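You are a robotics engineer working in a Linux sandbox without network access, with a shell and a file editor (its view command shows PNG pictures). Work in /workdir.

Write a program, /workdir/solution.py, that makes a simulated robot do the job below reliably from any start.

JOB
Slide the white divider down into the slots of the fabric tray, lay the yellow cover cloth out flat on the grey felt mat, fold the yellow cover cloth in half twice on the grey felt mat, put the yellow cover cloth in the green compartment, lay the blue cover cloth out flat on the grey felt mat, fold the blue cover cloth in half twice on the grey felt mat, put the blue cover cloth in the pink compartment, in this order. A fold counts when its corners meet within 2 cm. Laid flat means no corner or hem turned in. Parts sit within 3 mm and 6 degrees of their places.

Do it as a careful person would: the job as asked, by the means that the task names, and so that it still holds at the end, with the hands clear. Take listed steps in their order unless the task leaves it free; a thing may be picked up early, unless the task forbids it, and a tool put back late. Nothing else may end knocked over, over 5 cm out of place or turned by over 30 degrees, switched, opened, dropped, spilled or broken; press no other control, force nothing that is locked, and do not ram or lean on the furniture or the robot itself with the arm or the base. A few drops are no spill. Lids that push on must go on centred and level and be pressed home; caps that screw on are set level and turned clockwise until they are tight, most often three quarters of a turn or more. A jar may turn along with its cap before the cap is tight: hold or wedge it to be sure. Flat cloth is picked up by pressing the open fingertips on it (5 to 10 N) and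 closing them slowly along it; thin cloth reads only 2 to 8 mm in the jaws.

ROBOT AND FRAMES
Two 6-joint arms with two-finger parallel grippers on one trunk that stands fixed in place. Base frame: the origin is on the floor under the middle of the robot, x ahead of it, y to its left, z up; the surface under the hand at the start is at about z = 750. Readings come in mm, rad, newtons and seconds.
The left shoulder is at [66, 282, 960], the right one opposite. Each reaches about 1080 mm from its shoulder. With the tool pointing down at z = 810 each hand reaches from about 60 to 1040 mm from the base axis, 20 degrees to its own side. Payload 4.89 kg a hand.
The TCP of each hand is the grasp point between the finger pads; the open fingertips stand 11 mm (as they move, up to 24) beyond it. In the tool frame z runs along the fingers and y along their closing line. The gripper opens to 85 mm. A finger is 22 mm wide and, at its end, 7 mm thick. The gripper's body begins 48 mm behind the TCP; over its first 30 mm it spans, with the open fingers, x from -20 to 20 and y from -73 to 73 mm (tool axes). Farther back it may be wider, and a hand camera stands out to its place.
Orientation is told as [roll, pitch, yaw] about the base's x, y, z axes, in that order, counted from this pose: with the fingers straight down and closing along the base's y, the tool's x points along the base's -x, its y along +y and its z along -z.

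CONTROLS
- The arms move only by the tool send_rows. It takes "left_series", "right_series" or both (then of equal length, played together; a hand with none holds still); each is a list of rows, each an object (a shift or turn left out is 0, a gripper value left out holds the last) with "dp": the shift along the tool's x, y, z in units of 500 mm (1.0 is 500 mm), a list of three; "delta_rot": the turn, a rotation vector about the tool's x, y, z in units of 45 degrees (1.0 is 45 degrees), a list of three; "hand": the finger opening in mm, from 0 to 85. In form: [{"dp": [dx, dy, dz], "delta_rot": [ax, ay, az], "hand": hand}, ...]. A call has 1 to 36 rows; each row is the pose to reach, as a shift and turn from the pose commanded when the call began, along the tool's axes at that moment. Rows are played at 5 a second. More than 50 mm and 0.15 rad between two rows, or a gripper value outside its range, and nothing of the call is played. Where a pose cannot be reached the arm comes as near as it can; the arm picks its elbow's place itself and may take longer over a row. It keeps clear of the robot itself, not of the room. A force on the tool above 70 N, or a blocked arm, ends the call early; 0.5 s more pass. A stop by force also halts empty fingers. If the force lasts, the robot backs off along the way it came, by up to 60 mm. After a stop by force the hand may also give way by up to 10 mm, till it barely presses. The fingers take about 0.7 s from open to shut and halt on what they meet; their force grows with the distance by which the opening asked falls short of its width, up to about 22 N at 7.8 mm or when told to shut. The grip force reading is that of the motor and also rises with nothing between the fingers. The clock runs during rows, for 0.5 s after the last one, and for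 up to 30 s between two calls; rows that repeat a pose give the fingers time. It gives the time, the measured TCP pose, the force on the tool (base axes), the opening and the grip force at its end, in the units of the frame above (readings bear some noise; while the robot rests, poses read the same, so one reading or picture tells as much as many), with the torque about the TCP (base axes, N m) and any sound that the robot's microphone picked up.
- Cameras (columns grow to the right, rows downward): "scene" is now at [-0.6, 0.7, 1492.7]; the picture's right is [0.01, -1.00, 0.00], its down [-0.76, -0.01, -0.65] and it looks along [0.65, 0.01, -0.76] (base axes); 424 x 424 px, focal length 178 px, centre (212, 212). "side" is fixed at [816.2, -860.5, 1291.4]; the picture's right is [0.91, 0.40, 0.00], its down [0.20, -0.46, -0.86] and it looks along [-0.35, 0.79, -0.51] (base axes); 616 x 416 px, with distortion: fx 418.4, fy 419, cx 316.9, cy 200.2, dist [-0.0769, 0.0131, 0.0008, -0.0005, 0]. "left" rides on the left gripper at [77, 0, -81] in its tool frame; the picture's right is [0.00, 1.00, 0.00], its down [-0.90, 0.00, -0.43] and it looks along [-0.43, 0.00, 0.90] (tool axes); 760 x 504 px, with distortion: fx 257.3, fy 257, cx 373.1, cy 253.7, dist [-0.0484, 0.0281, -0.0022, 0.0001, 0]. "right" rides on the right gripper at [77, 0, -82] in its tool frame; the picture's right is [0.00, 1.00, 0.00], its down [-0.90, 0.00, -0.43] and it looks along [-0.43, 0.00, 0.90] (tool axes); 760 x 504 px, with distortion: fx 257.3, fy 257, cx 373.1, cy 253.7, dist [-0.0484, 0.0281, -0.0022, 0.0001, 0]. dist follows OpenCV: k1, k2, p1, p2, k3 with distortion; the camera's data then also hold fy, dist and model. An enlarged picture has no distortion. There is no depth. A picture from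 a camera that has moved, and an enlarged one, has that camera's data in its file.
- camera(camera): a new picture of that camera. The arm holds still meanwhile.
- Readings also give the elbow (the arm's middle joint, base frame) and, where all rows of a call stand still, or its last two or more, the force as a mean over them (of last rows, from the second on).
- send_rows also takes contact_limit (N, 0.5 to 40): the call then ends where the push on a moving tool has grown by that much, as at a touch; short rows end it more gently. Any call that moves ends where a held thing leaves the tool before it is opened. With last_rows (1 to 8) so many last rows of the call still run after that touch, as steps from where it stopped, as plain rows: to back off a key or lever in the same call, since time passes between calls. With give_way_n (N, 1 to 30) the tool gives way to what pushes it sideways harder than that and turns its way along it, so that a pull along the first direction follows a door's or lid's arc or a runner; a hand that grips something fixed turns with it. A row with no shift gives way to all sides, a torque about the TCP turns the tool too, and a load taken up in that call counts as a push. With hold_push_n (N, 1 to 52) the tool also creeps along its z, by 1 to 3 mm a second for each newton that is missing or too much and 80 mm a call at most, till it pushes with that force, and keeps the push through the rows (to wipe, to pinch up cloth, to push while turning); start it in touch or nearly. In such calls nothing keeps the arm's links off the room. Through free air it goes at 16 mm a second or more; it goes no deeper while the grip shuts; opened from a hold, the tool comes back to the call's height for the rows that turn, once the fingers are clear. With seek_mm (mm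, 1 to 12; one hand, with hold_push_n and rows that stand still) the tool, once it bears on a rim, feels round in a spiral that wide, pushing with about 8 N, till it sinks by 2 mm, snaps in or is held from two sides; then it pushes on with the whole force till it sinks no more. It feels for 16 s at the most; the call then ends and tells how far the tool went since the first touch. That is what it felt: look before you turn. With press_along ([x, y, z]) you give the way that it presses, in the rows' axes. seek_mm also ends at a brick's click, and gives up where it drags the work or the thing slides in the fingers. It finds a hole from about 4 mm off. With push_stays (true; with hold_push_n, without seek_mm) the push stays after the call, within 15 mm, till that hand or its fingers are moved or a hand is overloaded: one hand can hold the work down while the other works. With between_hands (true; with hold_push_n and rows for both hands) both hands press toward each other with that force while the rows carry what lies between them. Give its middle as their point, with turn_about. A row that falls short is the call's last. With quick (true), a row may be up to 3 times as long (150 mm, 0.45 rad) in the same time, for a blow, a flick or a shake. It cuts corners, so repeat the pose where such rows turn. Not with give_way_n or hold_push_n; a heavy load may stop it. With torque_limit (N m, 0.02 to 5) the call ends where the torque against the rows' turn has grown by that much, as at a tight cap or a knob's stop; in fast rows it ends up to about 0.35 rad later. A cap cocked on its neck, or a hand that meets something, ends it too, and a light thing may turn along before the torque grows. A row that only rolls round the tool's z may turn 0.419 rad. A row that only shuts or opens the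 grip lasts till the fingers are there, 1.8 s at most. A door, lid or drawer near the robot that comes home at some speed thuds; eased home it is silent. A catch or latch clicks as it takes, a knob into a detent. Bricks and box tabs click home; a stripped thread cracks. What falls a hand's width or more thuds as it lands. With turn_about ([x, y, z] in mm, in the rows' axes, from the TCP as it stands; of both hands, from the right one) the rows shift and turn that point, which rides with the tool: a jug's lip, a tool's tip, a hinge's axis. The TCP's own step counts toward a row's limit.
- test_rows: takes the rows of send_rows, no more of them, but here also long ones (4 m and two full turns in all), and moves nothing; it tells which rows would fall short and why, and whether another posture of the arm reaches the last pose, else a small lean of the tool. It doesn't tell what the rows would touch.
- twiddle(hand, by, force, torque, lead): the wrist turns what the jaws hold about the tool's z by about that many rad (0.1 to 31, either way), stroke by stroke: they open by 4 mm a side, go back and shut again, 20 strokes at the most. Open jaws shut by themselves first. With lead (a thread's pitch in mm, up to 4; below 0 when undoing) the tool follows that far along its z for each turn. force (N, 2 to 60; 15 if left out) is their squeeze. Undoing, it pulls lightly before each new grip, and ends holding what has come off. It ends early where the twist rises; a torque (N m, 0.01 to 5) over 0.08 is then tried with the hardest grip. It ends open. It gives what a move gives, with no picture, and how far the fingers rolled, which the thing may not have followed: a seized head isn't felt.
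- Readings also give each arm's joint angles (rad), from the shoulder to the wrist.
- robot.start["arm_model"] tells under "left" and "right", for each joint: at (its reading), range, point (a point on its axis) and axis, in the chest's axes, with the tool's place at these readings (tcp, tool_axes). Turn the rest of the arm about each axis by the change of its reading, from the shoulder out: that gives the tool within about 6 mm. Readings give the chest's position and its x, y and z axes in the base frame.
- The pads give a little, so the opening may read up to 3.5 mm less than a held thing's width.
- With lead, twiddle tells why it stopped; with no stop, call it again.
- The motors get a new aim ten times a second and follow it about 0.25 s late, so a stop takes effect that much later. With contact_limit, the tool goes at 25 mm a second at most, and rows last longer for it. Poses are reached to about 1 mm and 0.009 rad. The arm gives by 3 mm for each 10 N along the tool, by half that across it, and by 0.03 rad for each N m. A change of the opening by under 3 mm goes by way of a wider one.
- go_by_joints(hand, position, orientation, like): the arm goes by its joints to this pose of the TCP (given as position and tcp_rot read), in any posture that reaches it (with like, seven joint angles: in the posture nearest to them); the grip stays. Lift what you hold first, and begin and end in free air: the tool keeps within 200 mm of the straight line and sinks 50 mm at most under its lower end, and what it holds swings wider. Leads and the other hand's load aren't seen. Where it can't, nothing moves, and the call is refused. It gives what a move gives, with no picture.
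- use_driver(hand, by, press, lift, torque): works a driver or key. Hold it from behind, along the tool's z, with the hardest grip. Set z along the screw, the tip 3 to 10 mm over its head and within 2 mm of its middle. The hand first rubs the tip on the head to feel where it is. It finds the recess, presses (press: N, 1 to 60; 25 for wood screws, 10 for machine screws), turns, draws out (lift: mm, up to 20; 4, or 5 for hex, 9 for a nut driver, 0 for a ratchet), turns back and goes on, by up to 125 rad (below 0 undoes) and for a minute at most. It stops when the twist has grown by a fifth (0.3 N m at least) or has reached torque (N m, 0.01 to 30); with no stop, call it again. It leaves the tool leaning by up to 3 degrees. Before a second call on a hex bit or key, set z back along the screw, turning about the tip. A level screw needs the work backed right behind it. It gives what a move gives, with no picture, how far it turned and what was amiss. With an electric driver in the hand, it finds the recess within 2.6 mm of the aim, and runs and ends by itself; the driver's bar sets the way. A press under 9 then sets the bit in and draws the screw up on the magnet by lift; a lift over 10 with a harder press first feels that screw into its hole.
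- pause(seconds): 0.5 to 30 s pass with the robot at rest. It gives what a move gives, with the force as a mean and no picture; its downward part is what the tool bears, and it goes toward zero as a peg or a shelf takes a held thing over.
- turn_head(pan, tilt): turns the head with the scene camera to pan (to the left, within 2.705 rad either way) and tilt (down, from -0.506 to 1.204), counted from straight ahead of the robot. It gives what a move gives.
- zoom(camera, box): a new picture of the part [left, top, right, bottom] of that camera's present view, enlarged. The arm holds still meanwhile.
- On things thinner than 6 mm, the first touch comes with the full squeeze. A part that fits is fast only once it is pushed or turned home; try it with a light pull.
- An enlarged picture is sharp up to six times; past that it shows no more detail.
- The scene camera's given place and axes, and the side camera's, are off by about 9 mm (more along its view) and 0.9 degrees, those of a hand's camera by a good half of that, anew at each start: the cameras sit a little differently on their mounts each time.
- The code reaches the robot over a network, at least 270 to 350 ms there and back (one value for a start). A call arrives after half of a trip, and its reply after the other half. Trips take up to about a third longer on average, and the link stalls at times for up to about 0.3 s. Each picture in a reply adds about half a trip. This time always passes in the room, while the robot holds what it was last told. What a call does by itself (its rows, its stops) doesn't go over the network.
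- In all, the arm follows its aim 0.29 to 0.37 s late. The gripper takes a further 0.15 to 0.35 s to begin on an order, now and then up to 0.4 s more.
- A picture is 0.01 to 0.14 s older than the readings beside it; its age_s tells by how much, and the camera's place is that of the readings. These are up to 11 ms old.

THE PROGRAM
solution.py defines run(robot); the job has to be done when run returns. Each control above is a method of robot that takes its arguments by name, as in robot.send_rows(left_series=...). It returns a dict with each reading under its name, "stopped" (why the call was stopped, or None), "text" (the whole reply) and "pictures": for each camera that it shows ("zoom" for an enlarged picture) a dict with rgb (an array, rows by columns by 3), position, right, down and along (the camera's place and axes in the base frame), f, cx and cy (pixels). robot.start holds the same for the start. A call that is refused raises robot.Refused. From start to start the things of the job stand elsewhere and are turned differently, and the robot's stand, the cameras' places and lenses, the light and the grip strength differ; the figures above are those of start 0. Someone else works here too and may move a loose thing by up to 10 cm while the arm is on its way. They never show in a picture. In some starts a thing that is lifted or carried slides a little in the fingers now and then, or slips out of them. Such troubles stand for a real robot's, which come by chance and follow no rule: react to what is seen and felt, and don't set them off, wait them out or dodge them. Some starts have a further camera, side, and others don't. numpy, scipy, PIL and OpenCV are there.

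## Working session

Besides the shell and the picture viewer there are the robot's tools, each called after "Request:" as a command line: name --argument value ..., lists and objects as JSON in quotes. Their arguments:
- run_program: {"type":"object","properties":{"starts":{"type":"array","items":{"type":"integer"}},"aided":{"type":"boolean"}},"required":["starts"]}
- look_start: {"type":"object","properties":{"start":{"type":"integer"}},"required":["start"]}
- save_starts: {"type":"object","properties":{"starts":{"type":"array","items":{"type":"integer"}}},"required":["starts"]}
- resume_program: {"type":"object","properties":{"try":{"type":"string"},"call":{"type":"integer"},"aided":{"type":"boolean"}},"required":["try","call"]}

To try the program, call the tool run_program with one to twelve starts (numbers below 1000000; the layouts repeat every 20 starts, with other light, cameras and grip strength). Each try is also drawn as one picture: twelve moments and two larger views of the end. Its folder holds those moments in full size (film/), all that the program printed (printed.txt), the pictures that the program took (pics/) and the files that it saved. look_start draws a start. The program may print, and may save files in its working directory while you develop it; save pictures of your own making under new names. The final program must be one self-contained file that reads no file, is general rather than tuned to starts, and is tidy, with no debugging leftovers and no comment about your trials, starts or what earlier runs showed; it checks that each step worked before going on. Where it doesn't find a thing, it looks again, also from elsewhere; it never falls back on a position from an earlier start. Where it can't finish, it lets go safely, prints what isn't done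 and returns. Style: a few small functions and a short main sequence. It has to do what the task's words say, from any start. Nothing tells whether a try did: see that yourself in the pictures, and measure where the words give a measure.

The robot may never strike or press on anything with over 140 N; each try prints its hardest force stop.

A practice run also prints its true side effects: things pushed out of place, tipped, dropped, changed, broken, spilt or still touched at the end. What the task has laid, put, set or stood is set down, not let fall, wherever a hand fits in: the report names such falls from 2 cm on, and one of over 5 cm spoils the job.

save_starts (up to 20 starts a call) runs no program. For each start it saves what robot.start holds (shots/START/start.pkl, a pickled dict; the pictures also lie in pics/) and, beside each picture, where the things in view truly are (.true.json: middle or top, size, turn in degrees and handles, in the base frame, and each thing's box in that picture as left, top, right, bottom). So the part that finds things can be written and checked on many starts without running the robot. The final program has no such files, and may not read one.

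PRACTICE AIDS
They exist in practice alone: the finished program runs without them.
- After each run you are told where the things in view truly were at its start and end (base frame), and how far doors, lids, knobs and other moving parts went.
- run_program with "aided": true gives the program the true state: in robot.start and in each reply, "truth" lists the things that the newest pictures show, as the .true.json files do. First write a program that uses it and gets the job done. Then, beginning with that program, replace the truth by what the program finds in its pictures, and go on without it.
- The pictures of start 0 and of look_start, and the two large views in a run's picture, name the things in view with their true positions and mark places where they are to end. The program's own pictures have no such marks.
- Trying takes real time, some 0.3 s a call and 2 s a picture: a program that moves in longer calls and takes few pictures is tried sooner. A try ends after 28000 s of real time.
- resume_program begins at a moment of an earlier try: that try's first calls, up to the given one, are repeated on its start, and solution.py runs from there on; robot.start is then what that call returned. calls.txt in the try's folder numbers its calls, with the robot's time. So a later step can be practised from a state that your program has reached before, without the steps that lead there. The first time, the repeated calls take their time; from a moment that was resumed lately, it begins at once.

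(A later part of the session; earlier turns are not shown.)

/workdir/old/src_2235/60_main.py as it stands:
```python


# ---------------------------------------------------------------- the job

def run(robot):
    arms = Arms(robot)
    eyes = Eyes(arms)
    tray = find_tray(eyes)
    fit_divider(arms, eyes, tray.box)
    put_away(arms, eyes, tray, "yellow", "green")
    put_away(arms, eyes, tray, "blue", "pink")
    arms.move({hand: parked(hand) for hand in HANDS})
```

```bash
cd /workdir; wc -l src/*.py dev/*.py; cat src/10_base.py src/20_vision.py
```

```text
   272 src/10_base.py
   250 src/20_vision.py
   130 src/30_divider.py
   359 src/40_cloth.py
   182 src/50_fold.py
    31 src/60_main.py
     3 dev/all.py
    18 dev/brief.py
   127 dev/c0.py
    11 dev/c1.py
    16 dev/c2.py
    55 dev/c3.py
    64 dev/c4.py
    43 dev/c5.py
    52 dev/c6.py
    54 dev/c7.py
     8 dev/col2.py
    18 dev/corners.py
     6 dev/d1.py
    16 dev/data.py
    37 dev/e4.py
    12 dev/e5.py
    26 dev/e6.py
    28 dev/e7.py
    31 dev/e8.py
    34 dev/exp.py
    23 dev/exp2.py
    65 dev/exp3.py
    10 dev/f1.py
    65 dev/f2.py
    17 dev/f3.py
    23 dev/g1.py
    28 dev/g2.py
    49 dev/g3.py
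    74 dev/g4.py
     8 dev/g5.py
     9 dev/g6.py
    58 dev/g7.py
    15 dev/grips.py
    19 dev/h0.py
    50 dev/h1.py
    42 dev/h2.py
    13 dev/h3.py
    44 dev/h4.py
   180 dev/hooks.py
    29 dev/ik.py
     8 dev/ik2.py
     4 dev/ik3.py
  1224 dev/lib.py
   115 dev/lib0.py
    52 dev/lib3.py
     7 dev/m2.py
    53 dev/mock.py
    12 dev/mont.py
     2 dev/p.py
    14 dev/pairs.py
    34 dev/pairs2.py
     7 dev/pick.py
    22 dev/reach.py
    43 dev/restore.py
    18 dev/sheet.py
    19 dev/st.py
    17 dev/st2.py
     4 dev/strips.py
    15 dev/t_cal.py
    14 dev/t_col.py
    15 dev/t_off.py
    23 dev/t_tray.py
    16 dev/te.py
    26 dev/tips.py
    55 dev/u1.py
    34 dev/u2.py
    24 dev/u3.py
    20 dev/u4.py
  4601 total
"""Fit the divider, then flatten, fold and stow the two cover cloths (mm, degrees, newtons)."""
import itertools
import re
from collections import namedtuple
from contextlib import suppress

import cv2
import numpy as np
from scipy.ndimage import binary_fill_holes, binary_opening, gaussian_filter1d, minimum_filter1d
from scipy.optimize import least_squares
from scipy.spatial.transform import Rotation

HANDS = ("left", "right")
OUTWARD = {"left": 1.0, "right": -1.0}
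FINGERS_DOWN = np.diag([-1.0, 1.0, -1.0])
CAMERA_IN_TOOL = np.array([77.0, 0.0, -82.0])
CAMERA_PITCH = 25.5
YAW_LIMIT = 140.0
UP = np.array([0.0, 0.0, 1.0])


class Failed(Exception):
    """A step of the job could not be completed."""


class Mishap(Exception):
    """A move was blocked or a grip did not hold; what was being done has to be begun again."""


# ---------------------------------------------------------------- geometry

def xyz(xy, z):
    return np.array([xy[0], xy[1], z], float)


def unit(v):
    return np.asarray(v, float) / np.linalg.norm(v)


def distance(a, b):
    return np.linalg.norm(np.subtract(a, b), axis=-1)


def heading(degrees):
    return np.array([np.cos(np.radians(degrees)), np.sin(np.radians(degrees))])


def bearing(v):
    return np.degrees(np.arctan2(v[1], v[0]))


def across(v):
    return np.array([-v[1], v[0]])


def wrap(angle, period=360.0, around=0.0):
    return (angle - around + period / 2) % period - period / 2 + around


def aim(yaw=0.0, pitch=0.0):
    """Tool angles; the fingers close along the bearing yaw + 90, the camera stands toward yaw + 180."""
    return np.array([0.0, pitch, yaw])


def tool_axes(angles):
    return Rotation.from_euler("xyz", angles, degrees=True).as_matrix() @ FINGERS_DOWN


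class Pose(namedtuple("Pose", "pos angles grip", defaults=(None, None, None))):
    """A place of the TCP, tool angles and finger opening; what is None stays as it is."""

    def shifted(self, by):
        return self._replace(pos=self.pos + by)


def tip_reach(opening):
    """How far the fingertips stand beyond the TCP."""
    return float(np.interp(opening, [0, 10, 25, 40, 60, 85], [24.2, 24.4, 23.8, 22.4, 18.7, 10.7]))


def tips_at(xy, z, angles, opening=0.0):
    """The pose that brings the middle of the fingertips to a point."""
    return Pose(xyz(xy, z) - tip_reach(opening) * tool_axes(angles)[:, 2], angles, opening)


def fingertips(pose):
    return pose.pos + tip_reach(pose.grip) * tool_axes(pose.angles)[:, 2]


def raised(poses, by):
    return {hand: pose.shifted(by * UP) for hand, pose in poses.items()}


def parked(hand):
    return Pose(np.array([580.0, OUTWARD[hand] * 340, 1020.0]), aim())


def hand_for(xy):
    return "left" if xy[1] > 0 else "right"


def other(hand):
    return HANDS[hand == "left"]


def eased(rows):
    """Shares of a move after each row, starting and ending slowly; no step exceeds 1 / rows."""
    ramp = int(min(3, rows / 2))
    count = max(1, int(np.ceil(rows)) + ramp)
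    steps = np.minimum(np.minimum(np.arange(1, count + 1), np.arange(count, 0, -1)), ramp + 1)
    return np.cumsum(steps) / steps.sum()


# ---------------------------------------------------------------- arms

class Arms:
    """Moves the hands to poses in the base frame and keeps the newest readings."""

    def __init__(self, robot):
        self.robot = robot
        self.readings = robot.start
        self.commanded = {hand: self.pose(hand) for hand in HANDS}

    def pose(self, hand):
        return Pose(np.array(self.readings[hand + "_position"], float), np.degrees(self.readings[hand + "_tcp_rot"]))

    def opening(self, hand):
        return self.readings[hand + "_grip_width"]

    def holds(self, hand):
        return 0.5 < self.opening(hand) < 16

    def row(self, hand, pose):
        now = self.commanded[hand]
        axes = tool_axes(now.angles)
        turn = Rotation.from_matrix(axes.T @ tool_axes(pose.angles)).as_rotvec()
        row = {"dp": (axes.T @ (pose.pos - now.pos) / 500).tolist(), "delta_rot": (turn / (np.pi / 4)).tolist()}
        return row if pose.grip is None else {**row, "hand": float(pose.grip)}

    def send(self, paths, options):
        """One call of rows; gives the reason if it ended early or far from its goal."""
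        series = {hand + "_series": [self.row(hand, pose) for pose in path] for hand, path in paths.items()}
        try:
            self.readings = self.robot.send_rows(**series, **options)
        except self.robot.Refused as refusal:
            raise Mishap(str(refusal)) from refusal
        stop = self.readings["stopped"]
        for hand, path in paths.items():
            reached = self.pose(hand)
            gap = max(distance(reached.pos, path[-1].pos), 2 * distance(reached.angles, path[-1].angles))
            if gap > 15 and "out of reach" in self.readings["text"]:
                stop = stop or "a pose was out of reach"
            self.commanded[hand] = reached if stop or gap > 4 or "hold_push_n" in options else path[-1]
        return stop

    def play(self, paths, **options):
        """Plays one pose a row for each hand; tells if what the fingers felt ended it early."""
        length = max(len(path) for path in paths.values())
        paths = {hand: path + path[-1:] * (length - len(path)) for hand, path in paths.items()}
        carrying = [hand for hand, path in paths.items() if self.holds(hand) and not any(pose.grip for pose in path)]
        for first in range(0, length, 36):
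            stop = self.send({hand: path[first:first + 36] for hand, path in paths.items()}, options)
            if not all(map(self.holds, carrying)):
                raise Mishap("a grip was lost")
            if stop and "left the tool" in stop and "hold_push_n" not in options:
                row = re.search(r"row (\d+)", stop)
                return self.play_on(paths, min(first + (int(row.group(1)) if row else 36), length - 1), options)
            if stop and ("left the tool" in stop or "contact_limit" in options):
                return True
            if stop:
                raise Mishap(stop)
        return False

    def play_on(self, paths, row, options):
        """Leads from where the hands are into the paths at that row, and plays the rest."""
        lead = self.plan({hand: path[row] for hand, path in paths.items()})
        return self.play({hand: lead[hand] + path[row + 1:] for hand, path in paths.items()}, **options)

    def can_reach(self, *stages):
        stages = ({hand: parked(hand) for hand in stages[0]},) + stages
        series = {hand + "_series": [self.row(hand, stage[hand]) for stage in stages] for hand in stages[0]}
        return "fall short" not in self.robot.test_rows(**series)["text"]

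    def plan(self, *stages, speed=200.0):
        """Eased straight moves; a stage gives each moving hand its next pose."""
        now = {hand: self.commanded[hand] for stage in stages for hand in stage}
        paths = {hand: [] for hand in now}
        for stage in stages:
            goals = {hand: stage.get(hand, Pose()) for hand in now}
            shifts = {h: 0 * UP if g.pos is None else g.pos - now[h].pos for h, g in goals.items()}
            turns = {h: 0 * UP if g.angles is None else g.angles - now[h].angles for h, g in goals.items()}
            rows = max(max(np.linalg.norm(shifts[h]) / (speed / 5), np.linalg.norm(turns[h]) / 8) for h in now)
            for hand, (pos, angles, _) in now.items():
                paths[hand] += [Pose(pos + t * shifts[hand], angles + t * turns[hand], goals[hand].grip)
                                for t in eased(rows)]
            now = {hand: path[-1] for hand, path in paths.items()}
        return paths

    def move(self, *stages, speed=200.0, rest=0, **options):
        paths = self.plan(*stages, speed=speed)
        return self.play({hand: path + path[-1:] * rest for hand, path in paths.items()}, **options)

    def follow(self, rows, **options):
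        """Plays rows that each give the moving hands their poses, and dwells on the last."""
        return self.play({hand: [row[hand] for row in rows + rows[-1:]] for hand in rows[0]}, **options)

    def move_exactly(self, poses, within=0.8):
        """Moves there and takes out what the readings show to be left over."""
        for _ in range(4):
            self.move(poses, speed=150)
            reached = {hand: self.pose(hand) for hand in poses}
            if all(distance(reached[hand].pos, pose.pos) < within
                   and distance(reached[hand].angles, pose.angles) < within for hand, pose in poses.items()):
                return
            self.commanded.update(reached)

    def let_go(self, hands, opening=30.0, rise=80.0):
        """Opens the fingers and draws them back and up."""
        self.move({hand: Pose(grip=opening) for hand in hands}, rest=3)
        clear = {hand: Pose(self.commanded[hand].pos - 30 * tool_axes(self.commanded[hand].angles)[:, 2])
                 for hand in hands}
        self.move(clear, raised(clear, rise - 30), speed=120)

    def park(self):
        self.move({hand: parked(hand) for hand in HANDS})


# ---------------------------------------------------------------- cameras

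class View:
    """A picture with its camera; mount holds the camera's shift and turn from its reported place."""

    def __init__(self, picture, mount=np.zeros(6), gains=np.ones(3)):
        self.rgb, self.gains = np.asarray(picture["rgb"]), np.float32(gains)
        axes = np.array([picture["right"], picture["down"], picture["along"]], float)
        self.pos = np.asarray(picture["position"], float) + axes.T @ mount[:3]
        self.axes = Rotation.from_rotvec(mount[3:]).as_matrix() @ axes
        self.focal = np.array([picture["f"], picture.get("fy", picture["f"])])
        self.centre = np.array([picture["cx"], picture["cy"]]) - 0.5
        self.dist = np.asarray(picture.get("dist", np.zeros(5)), float)

    def pixels(self, points):
        local = (np.asarray(points, float) - self.pos) @ self.axes.T
        depth = np.maximum(local[..., 2], 1e-3)
        x, y = np.clip(local[..., 0] / depth, -3, 3), np.clip(local[..., 1] / depth, -3, 3)
        k1, k2, p1, p2, k3 = self.dist
        r2 = x * x + y * y
        radial = 1 + r2 * (k1 + r2 * (k2 + r2 * k3))
        bent = np.stack([x * radial + 2 * p1 * x * y + p2 * (r2 + 2 * x * x),
                         y * radial + 2 * p2 * x * y + p1 * (r2 + 2 * y * y)], -1)
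        return bent * self.focal + self.centre

    def on_plane(self, pixels, z):
        bent = (np.asarray(pixels, float).reshape(-1, 1, 2) - self.centre) / self.focal
        straight = cv2.undistortPoints(bent, np.eye(3), self.dist).reshape(-1, 2)
        rays = np.c_[straight, np.ones(len(straight))] @ self.axes
        return self.pos[:2] + rays[:, :2] * ((z - self.pos[2]) / rays[:, 2:])

    def shows(self, places, z):
        at = self.pixels(np.c_[places, np.full(len(places), z)])
        return bool(np.all((at > 4) & (at < np.array(self.rgb.shape[1::-1]) - 5)))

    def colours(self, points):
        """The colours seen at a grid of points; black where they lie outside the picture."""
        at = self.pixels(points).astype(np.float32)
        return cv2.remap(self.rgb.astype(np.float32), at[..., 0], at[..., 1], cv2.INTER_LINEAR) * self.gains


def camera_over(xy, z, yaw=0.0, tilt=0.0, grip=None):
    """The tool pose whose camera, at height z over xy, looks down, tilted by that much."""
    angles = aim(yaw, CAMERA_PITCH + tilt)
    return Pose(xyz(xy, z) - tool_axes(angles) @ CAMERA_IN_TOOL, angles, grip)


Colour = namedtuple("Colour", "hue spread palest deepest")


class Plan:
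    """A picture resampled onto the level plane z, in hue (degrees), saturation and brightness."""

    def __init__(self, view, box, step=1.0):
        self.box, self.step = box, step
        rows, columns = (np.arange(-side / 2, side / 2 + step / 2, step) for side in box.size)
        self.grid = box.point(np.stack(np.meshgrid(rows, columns, indexing="ij"), -1))
        self.rgb = view.colours(np.dstack([self.grid, np.full(self.grid.shape[:2], box.z)]))
        self.hue, self.sat, self.val = cv2.split(cv2.cvtColor(self.rgb / 255, cv2.COLOR_RGB2HSV))

    def mask(self, colour):
        palest = colour.palest * np.interp(self.val, [0.85, 0.95], [1, 0.6])
        return ((np.abs(wrap(self.hue - colour.hue)) < colour.spread) & (self.val > 0.06)
                & (self.sat > palest) & (self.sat < colour.deepest))

    def outlines(self, mask, closing=0.0, opening=0.0):
        """The outlines of a mask's patches in the base frame, anticlockwise, the largest first."""
        mask = mask.astype(np.uint8)
        for operation, size in ((cv2.MORPH_CLOSE, closing), (cv2.MORPH_OPEN, opening)):
            cells = int(size / self.step) | 1
            mask = cv2.morphologyEx(mask, operation, cv2.getStructuringElement(cv2.MORPH_ELLIPSE, (cells, cells)))
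        contours, _ = cv2.findContours(mask, cv2.RETR_EXTERNAL, cv2.CHAIN_APPROX_NONE)
        found = [self.grid[contour[:, 0, 1], contour[:, 0, 0]] for contour in contours if len(contour) > 20]
        return sorted((o if area(o) > 0 else o[::-1] for o in found), key=area, reverse=True)


class Box(namedtuple("Box", "centre size yaw z")):
    """A level rectangle; its first side lies along the bearing yaw."""

    @classmethod
    def around(cls, points, z):
        centre, size, yaw = cv2.minAreaRect(np.asarray(points, np.float32))
        if size[0] < size[1]:
            size, yaw = size[::-1], yaw + 90
        return cls(np.array(centre), np.array(size), wrap(yaw, 180), z)

    @property
    def axes(self):
        return np.array([heading(self.yaw), heading(self.yaw + 90)])

    @property
    def corners(self):
        return self.point(np.array([[1, 1], [-1, 1], [-1, -1], [1, -1]]) * self.size / 2)

    def point(self, local):
        return self.centre + np.asarray(local, float) @ self.axes

    def local(self, points):
        return (np.asarray(points, float) - self.centre) @ self.axes.T

    def outside(self, points):
        """How far points lie outside the nearest side (negative inside)."""
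        return np.max(np.abs(self.local(points)) - np.asarray(self.size) / 2, axis=-1)

    def sized(self, *size):
        return self._replace(size=np.array(size, float))

    def facing(self, yaw):
        """The same rectangle, with that side first which lies nearest to the bearing."""
        quarters = round((yaw - self.yaw) / 90)
        return self._replace(yaw=self.yaw + 90 * quarters, size=np.roll(self.size, quarters))


def square(centre, side, z):
    return Box(np.asarray(centre, float), np.array([side, side], float), 0.0, z)


TABLE = Box(np.array([650.0, 0.0]), np.array([800.0, 1400.0]), 0.0, 750.0)
MAT_SIZE = np.array([380.0, 380.0])


def area(outline):
    x, y = np.transpose(outline)
    return (x @ np.roll(y, -1) - y @ np.roll(x, -1)) / 2


def best_box(plan, masks, size, closing=0.0, tolerance=0.15):
    """The rectangle round the patch that is most like one of that size, or None."""
    best, least = None, tolerance
    for mask in masks:
        for outline in plan.outlines(mask, closing, opening=6)[:6]:
            box = Box.around(outline, plan.box.z)
            misfit = max(np.abs(box.size / size - 1).max(), 0.5 * abs(area(outline) / np.prod(size) - 1))
            if misfit < least:
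                best, least = outline, misfit
    return None if best is None else fit_box(best, plan.box.z)


def fit_box(outline, z):
    """The rectangle along which most of the outline runs."""
    def misfit(p):
        return Box(p[:2], p[2:4], p[4], z).outside(outline[::3])
    box = Box.around(outline, z)
    p = least_squares(misfit, np.r_[box.centre, box.size, box.yaw], loss="cauchy", f_scale=2.0).x
    return Box(p[:2], p[2:4], p[4], z)


def steps_along(view, starts, outward, z, reach, shade):
    """Where shade(colours) rises most steeply on lines through starts; also by how much."""
    offsets = np.arange(-reach, reach + 0.1, 0.25)
    lines = starts[:, None] + offsets[:, None] * outward
    colours = view.colours(np.dstack([lines, np.full(lines.shape[:2], z)]))
    slope = gaussian_filter1d(shade(colours), 4.0, axis=1, order=1, mode="nearest")
    peak = np.maximum(slope - 0.6 * slope.max(1, keepdims=True), 0)
    peak *= np.abs(offsets - offsets[slope.argmax(1)][:, None]) < 3
    seen = (colours.sum(2).min(1) > 0) & (peak.sum(1) > 0)
    found = starts + (peak @ offsets / np.maximum(peak.sum(1), 1e-9))[:, None] * outward
    return found[seen], slope.max(1)[seen]


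# ---------------------------------------------------------------- the mat and the cameras' mounts

def find_mat(view):
    plan = Plan(view, TABLE, step=4.0)
    smooth = cv2.GaussianBlur(plan.val, (0, 0), 1.0)
    masks = ((smooth < level) & (smooth > 0.4 * level) & (plan.sat < 0.3) for level in np.arange(0.2, 0.8, 0.04))
    mat = best_box(plan, masks, MAT_SIZE)
    return mat and mat.facing(0)


def first_change(rgb):
    smooth = gaussian_filter1d(rgb, 4.0, axis=1)
    change = np.abs(smooth / (smooth[:, :16].mean(1, keepdims=True) + 1) - 1).max(2)
    return np.maximum.accumulate(np.clip(change, 0.12, 0.4), axis=1)


def brightening(rgb):
    return rgb.min(2) / (rgb.min(2)[:, :8].mean(1, keepdims=True) + 1)


def mat_edge_pixels(view, mat, reach, shade):
    pixels = []
    for side in range(4):
        outward = heading(mat.yaw + 90 * side)
        starts = mat.centre + outward * mat.size[side % 2] / 2 + np.outer(np.linspace(-170, 170, 35), across(outward))
        points, rise = steps_along(view, starts, outward, mat.z, reach, shade)
        pixels += list(view.pixels(np.c_[points, np.full(len(points), mat.z)])[rise > 0.012])
    return np.reshape(pixels, (-1, 2))


def fit_mount(pictures, mat):
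    """The camera's mount and the mat's place that make the mat's edges agree in all pictures."""
    def unpack(p):
        return p[:6], Box(p[6:8], MAT_SIZE, p[8], p[9])

    def misfit(p, edges):
        mount, box = unpack(p)
        gaps = [box.outside(View(picture, mount).on_plane(pixels, box.z))
                for picture, pixels in zip(pictures, edges) if len(pixels)]
        priors = np.r_[mount[:3] / 30, mount[3:] / 0.06, (box.z - TABLE.z) / 30]
        return np.concatenate(gaps + [np.repeat(priors, 12) / 3])

    p = np.r_[np.zeros(6), mat.centre, mat.yaw, mat.z]
    for reach, shade, scale in ((45, first_change, 8.0), (16, first_change, 3.0),
                                (10, brightening, 1.0), (4, brightening, 0.4)):
        mount, mat = unpack(p)
        edges = [mat_edge_pixels(View(picture, mount), mat, reach, shade) for picture in pictures]
        p = least_squares(misfit, p, args=(edges,), loss="cauchy", f_scale=scale, x_scale="jac").x
    return unpack(p)


def grey_gains(view, mat):
    """The factors on red, green and blue that make the felt look grey."""
    grey = np.median(Plan(view, mat.sized(300, 300), step=4.0).rgb.reshape(-1, 3), axis=0)
    return grey.mean() / grey


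class Eyes:
    """The cameras, with their mounts and colour casts measured on the grey mat."""

    def __init__(self, arms):
        self.arms, self.robot = arms, arms.robot
        self.mounts = {camera: np.zeros(6) for camera in (*HANDS, "scene")}
        self.gains = {camera: np.ones(3) for camera in self.mounts}
        self.scene = View(self.robot.start["pictures"]["scene"])
        self.mat = find_mat(self.scene) or self.search(find_mat, "grey mat", TABLE.centre)
        for hand in HANDS:
            self.calibrate(hand)
        self.gains["scene"] = grey_gains(self.scene, self.mat)

    def bring(self, hand, pose):
        """Takes a hand's camera to a pose, by way of the parking places if the straight way is barred."""
        for _ in range(2):
            try:
                self.arms.move({hand: pose, other(hand): parked(other(hand))}, rest=2)
                return
            except Mishap:
                self.arms.park()

    def picture_from(self, hand, pose):
        self.bring(hand, pose)
        return self.robot.camera(camera=hand)["pictures"][hand]

    def calibrate(self, hand):
        side, pictures = OUTWARD[hand], []
        for yaw, tilt, z in ((-80 * side, -20, 1040), (0, -25, 1020), (0, -10, 1100),
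                             (80 * side, 15, 1040), (90 * side, -16, 1160)):
            xy = self.mat.centre + heading(yaw) * (np.tan(np.radians(tilt)) * (z - TABLE.z) + 30)
            pictures.append(self.picture_from(hand, camera_over(xy, z, yaw, tilt, grip=0)))
        self.mounts[hand], self.mat = fit_mount(pictures, self.mat)
        self.gains[hand] = grey_gains(View(pictures[-1], self.mounts[hand]), self.mat)

    def zoom(self, camera, box):
        picture = self.robot.zoom(camera=camera, box=box)["pictures"]["zoom"]
        return View(picture, self.mounts[camera], self.gains[camera])

    def wide(self, camera):
        return View(self.robot.camera(camera=camera)["pictures"][camera], self.mounts[camera], self.gains[camera])

    def from_head(self, region):
        """An enlarged picture of a region of the table, taken by the head."""
        at = self.scene.pixels(np.c_[region.corners, np.full(4, region.z)])
        return self.zoom("scene", np.r_[at.min(0), at.max(0) + 1].astype(int).tolist())

    def look(self, xy, half=230.0):
        """An enlarged picture from straight above xy that shows that far to each side."""
        hand = hand_for(np.subtract(xy, [0, 40]))
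        height = float(np.clip(1.95 * half, 220, 450))
        self.bring(hand, camera_over(xy, TABLE.z + height, 90 * OUTWARD[hand], -16, grip=85))
        return self.zoom(hand, [150, 15, 596, 305])

    def sightings(self, finder, near):
        """What the finder makes of wide pictures of the table, from the nearest place first and then from others."""
        for y in 2 * sorted((-470, -300, 0, 300, 470), key=lambda y: abs(y - near[1])):
            xy = TABLE.centre + [0, y]
            hand = hand_for(xy)
            picture = self.picture_from(hand, camera_over(xy, 1150, 90 * OUTWARD[hand], -10, grip=85))
            found = finder(View(picture, self.mounts[hand], self.gains[hand]))
            if found is not None:
                yield found

    def search(self, finder, name, near):
        for found in self.sightings(finder, near):
            return found
        raise Failed(f"the {name} was not found")

    def measure(self, name, roughly, finely, half, near, known=None):
        """A thing's box as seen from straight above; it is searched for whenever it is not where expected."""
        for guess in itertools.chain([known] if known else [], self.sightings(roughly, near)):
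            for wider in (0, 0, 30):
                found = finely(self.look(guess.centre, half + wider), guess.centre)
                if found and distance(found.centre, guess.centre) < 18:
                    return found
                guess = found or guess
        raise Failed(f"the {name} was not found")
```

```bash
cd /workdir; cat src/30_divider.py src/60_main.py
```

```text
# ---------------------------------------------------------------- the tray and the divider

FLOOR_COLOURS = {"green": Colour(125, 45, 0.07, 0.6), "pink": Colour(338, 27, 0.07, 0.6)}
WOOD = Colour(29, 13, 0.27, 0.8)
FLOOR_SIZE = np.array([174.0, 171.0])
FLOOR_PLACES = {"green": 89.5, "pink": -89.5}
FLOOR_Z = TABLE.z + 7
TRAY_SIZE = np.array([364.0, 188.0])
STAND_SIZE = np.array([90.0, 40.0])
STAND_Z = TABLE.z + 20
DIVIDER_LENGTH = 174.0
DIVIDER_TOP = TABLE.z + 52
GRIP_ABOVE_TOP = 4.0
DIVIDER_GRIP_Z = DIVIDER_TOP + GRIP_ABOVE_TOP


def floor_of(tray, compartment):
    return Box(tray.point([FLOOR_PLACES[compartment], 0]), FLOOR_SIZE, tray.yaw, FLOOR_Z)


def tray_in(view, region, step, tolerance, known):
    """The tray by its two floors; one will do if it is known which way round the tray stands."""
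    plan = Plan(view, region._replace(z=FLOOR_Z), step)
    floors = {name: floor for name, colour in FLOOR_COLOURS.items()
              if (floor := best_box(plan, [plan.mask(colour)], FLOOR_SIZE, 5, tolerance))}
    if len(floors) < (1 if known else 2):
        return None
    first, *second = floors.values()
    yaw = bearing(first.centre - second[0].centre) if second else first.facing(known.yaw).yaw
    centre = np.mean([floor.centre - FLOOR_PLACES[name] * heading(yaw) for name, floor in floors.items()], axis=0)
    return Box(centre, TRAY_SIZE, yaw, FLOOR_Z)


def find_tray(eyes, known=None):
    """The tray, looked for first where it was last seen or else to the right of the mat."""
    return eyes.measure("tray", lambda view: tray_in(view, TABLE, 2.0, 0.25, known),
                        lambda view, near: tray_in(view, square(near, 480, FLOOR_Z), 0.7, 0.05, known),
                        140, eyes.mat.point([0, -300]), known)


def stand_in(view, tray, region, step, tolerance):
    """The patch of wood, with bare table or the tray all round it, that is most like the stand."""
    plan = Plan(view, region._replace(z=STAND_Z), step)
    at_tray = tray.outside(plan.grid) < 10
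    bare = binary_opening((plan.sat < WOOD.palest) & (plan.val > 0.2), iterations=2)
    wood = plan.mask(WOOD) & (plan.val > 0.18) & ~at_tray & binary_fill_holes(bare | at_tray)
    stand = best_box(plan, [wood], STAND_SIZE - [0, 8], 13, tolerance=0.7)
    return stand if stand and distance(stand.size, STAND_SIZE) < tolerance else None


def find_stand(eyes, tray):
    """The stand in which the divider waits."""
    return eyes.measure("divider's stand", lambda view: stand_in(view, tray, TABLE, 2.0, np.inf),
                        lambda view, near: stand_in(view, tray, square(near, 300, STAND_Z), 0.5, 4.0),
                        110, tray.centre + 160 * unit(tray.centre - eyes.mat.centre))


def take_divider(arms, eyes, hand, tray):
    for _ in range(4):
        stand = find_stand(eyes, tray)
        grasp = Pose(xyz(stand.centre, DIVIDER_GRIP_Z), aim(wrap(stand.yaw, 180)), 40)
        arms.move_exactly({hand: grasp.shifted(35 * UP)})
        with suppress(Mishap):
            if not arms.move({hand: grasp}, speed=25, contact_limit=5):
                arms.move({hand: Pose(grip=0)}, rest=3)
                arms.move({hand: Pose(grasp.pos + 50 * UP)}, speed=80)
                if arms.holds(hand):
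                    return
        arms.let_go([hand], 40)
    raise Failed("the divider could not be picked up")


def held_offset(arms, eyes, hand, slot):
    """How far the held divider's middle is from the fingers, seen by its end against the dark mat."""
    end_way = -heading(slot.angles[2])
    spot = eyes.mat.point(np.clip(eyes.mat.local(slot.pos[:2]), -MAT_SIZE / 2 + 30, MAT_SIZE / 2 - 30))
    arms.move({hand: Pose(xyz(spot - end_way * DIVIDER_LENGTH / 2, slot.pos[2] + 50), slot.angles)}, speed=150, rest=2)
    view, tcp = eyes.zoom(hand, [223, 0, 523, 200]), arms.pose(hand).pos
    starts, z = tcp[:2] + end_way * DIVIDER_LENGTH / 2 + np.outer([-1, 0, 1], across(end_way)), tcp[2] - GRIP_ABOVE_TOP
    reach = max((reach for reach in range(4, 17) if view.shows(starts + reach * end_way, z)), default=3)
    ends, drops = steps_along(view, starts, end_way, z, reach, lambda rgb: -brightening(rgb))
    if not arms.holds(hand) or not len(ends) or np.median(drops) < 0.008:
        raise Failed("the divider is no longer in the hand")
    return end_way * np.median((ends - starts.mean(0)) @ end_way)


def slide_in(arms, hand, slot):
    """Lowers the divider at the slot, then round about it, until it goes all the way down."""
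    along = heading(slot.angles[2])
    for lengthwise, sideways in ((0, 0), (2, 0), (-2, 0), (0, 2.5), (0, -2.5), (4, 0), (-4, 0)):
        pose = slot.shifted(xyz(lengthwise * along + sideways * across(along), 0))
        arms.move_exactly({hand: pose.shifted(42 * UP)})
        arms.move({hand: pose.shifted(-4 * UP)}, speed=20, contact_limit=5)
        if arms.pose(hand).pos[2] < slot.pos[2] + 15:
            return True
        arms.move({hand: Pose(xyz(arms.commanded[hand].pos, slot.pos[2] + 46))}, speed=50)
    return False


def divider_is_home(arms, hand, slot):
    """Feels for the divider's top edge with the shut fingertips."""
    top = tips_at(slot.pos[:2], DIVIDER_TOP, slot.angles)
    arms.move({hand: top.shifted(35 * UP)}, rest=2)
    arms.move({hand: top.shifted(10 * UP)}, speed=60)
    touched = arms.move({hand: top.shifted(-6 * UP)}, speed=12, contact_limit=5)
    height = arms.pose(hand).pos[2] - top.pos[2]
    arms.move({hand: top.shifted(70 * UP)})
    return touched and abs(height) < 3


def slot_of(tray, mat):
    """The pose of the hand that holds the divider at home in the tray."""
    return Pose(xyz(tray.centre, DIVIDER_GRIP_Z), aim(wrap(tray.yaw + 90, 180, bearing(tray.centre - mat.centre))))


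def fit_divider(arms, eyes):
    """Slides the divider into its slots; gives the tray."""
    tray = find_tray(eyes)
    hand, slot = hand_for(tray.centre), slot_of(tray, eyes.mat)
    take_divider(arms, eyes, hand, tray)
    for _ in range(3):
        if slide_in(arms, hand, slot.shifted(-xyz(held_offset(arms, eyes, hand, slot), 0))):
            arms.let_go([hand])
            tray = find_tray(eyes, tray)
            if divider_is_home(arms, hand, slot_of(tray, eyes.mat)):
                return tray
            break
    raise Failed("the divider did not go down into the slots")


# ---------------------------------------------------------------- the job

CLOTHS = {"yellow": "green", "blue": "pink"}


def give_up(arms):
    """Sets down what the hands hold, where they stand, and takes them clear."""
    with suppress(Mishap):
        for hand in filter(arms.holds, HANDS):
            arms.move({hand: Pose(xyz(arms.commanded[hand].pos, TABLE.z + 35))}, speed=60, contact_limit=4)
    with suppress(Mishap):
        arms.let_go(HANDS)
        arms.park()


def run(robot):
    arms = Arms(robot)
    to_do = ["divider in the tray"] + [f"{colour} cloth in the {name} compartment" for colour, name in CLOTHS.items()]
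    try:
        eyes = Eyes(arms)
        tray = fit_divider(arms, eyes)
        to_do.pop(0)
        for colour, compartment in CLOTHS.items():
            tray = put_away(arms, eyes, tray, colour, compartment)
            to_do.pop(0)
        arms.park()
    except (Failed, Mishap, robot.Refused) as trouble:
        give_up(arms)
        print(f"Stopped: {trouble}. Not done: {'; '.join(to_do) or 'nothing'}.")
```

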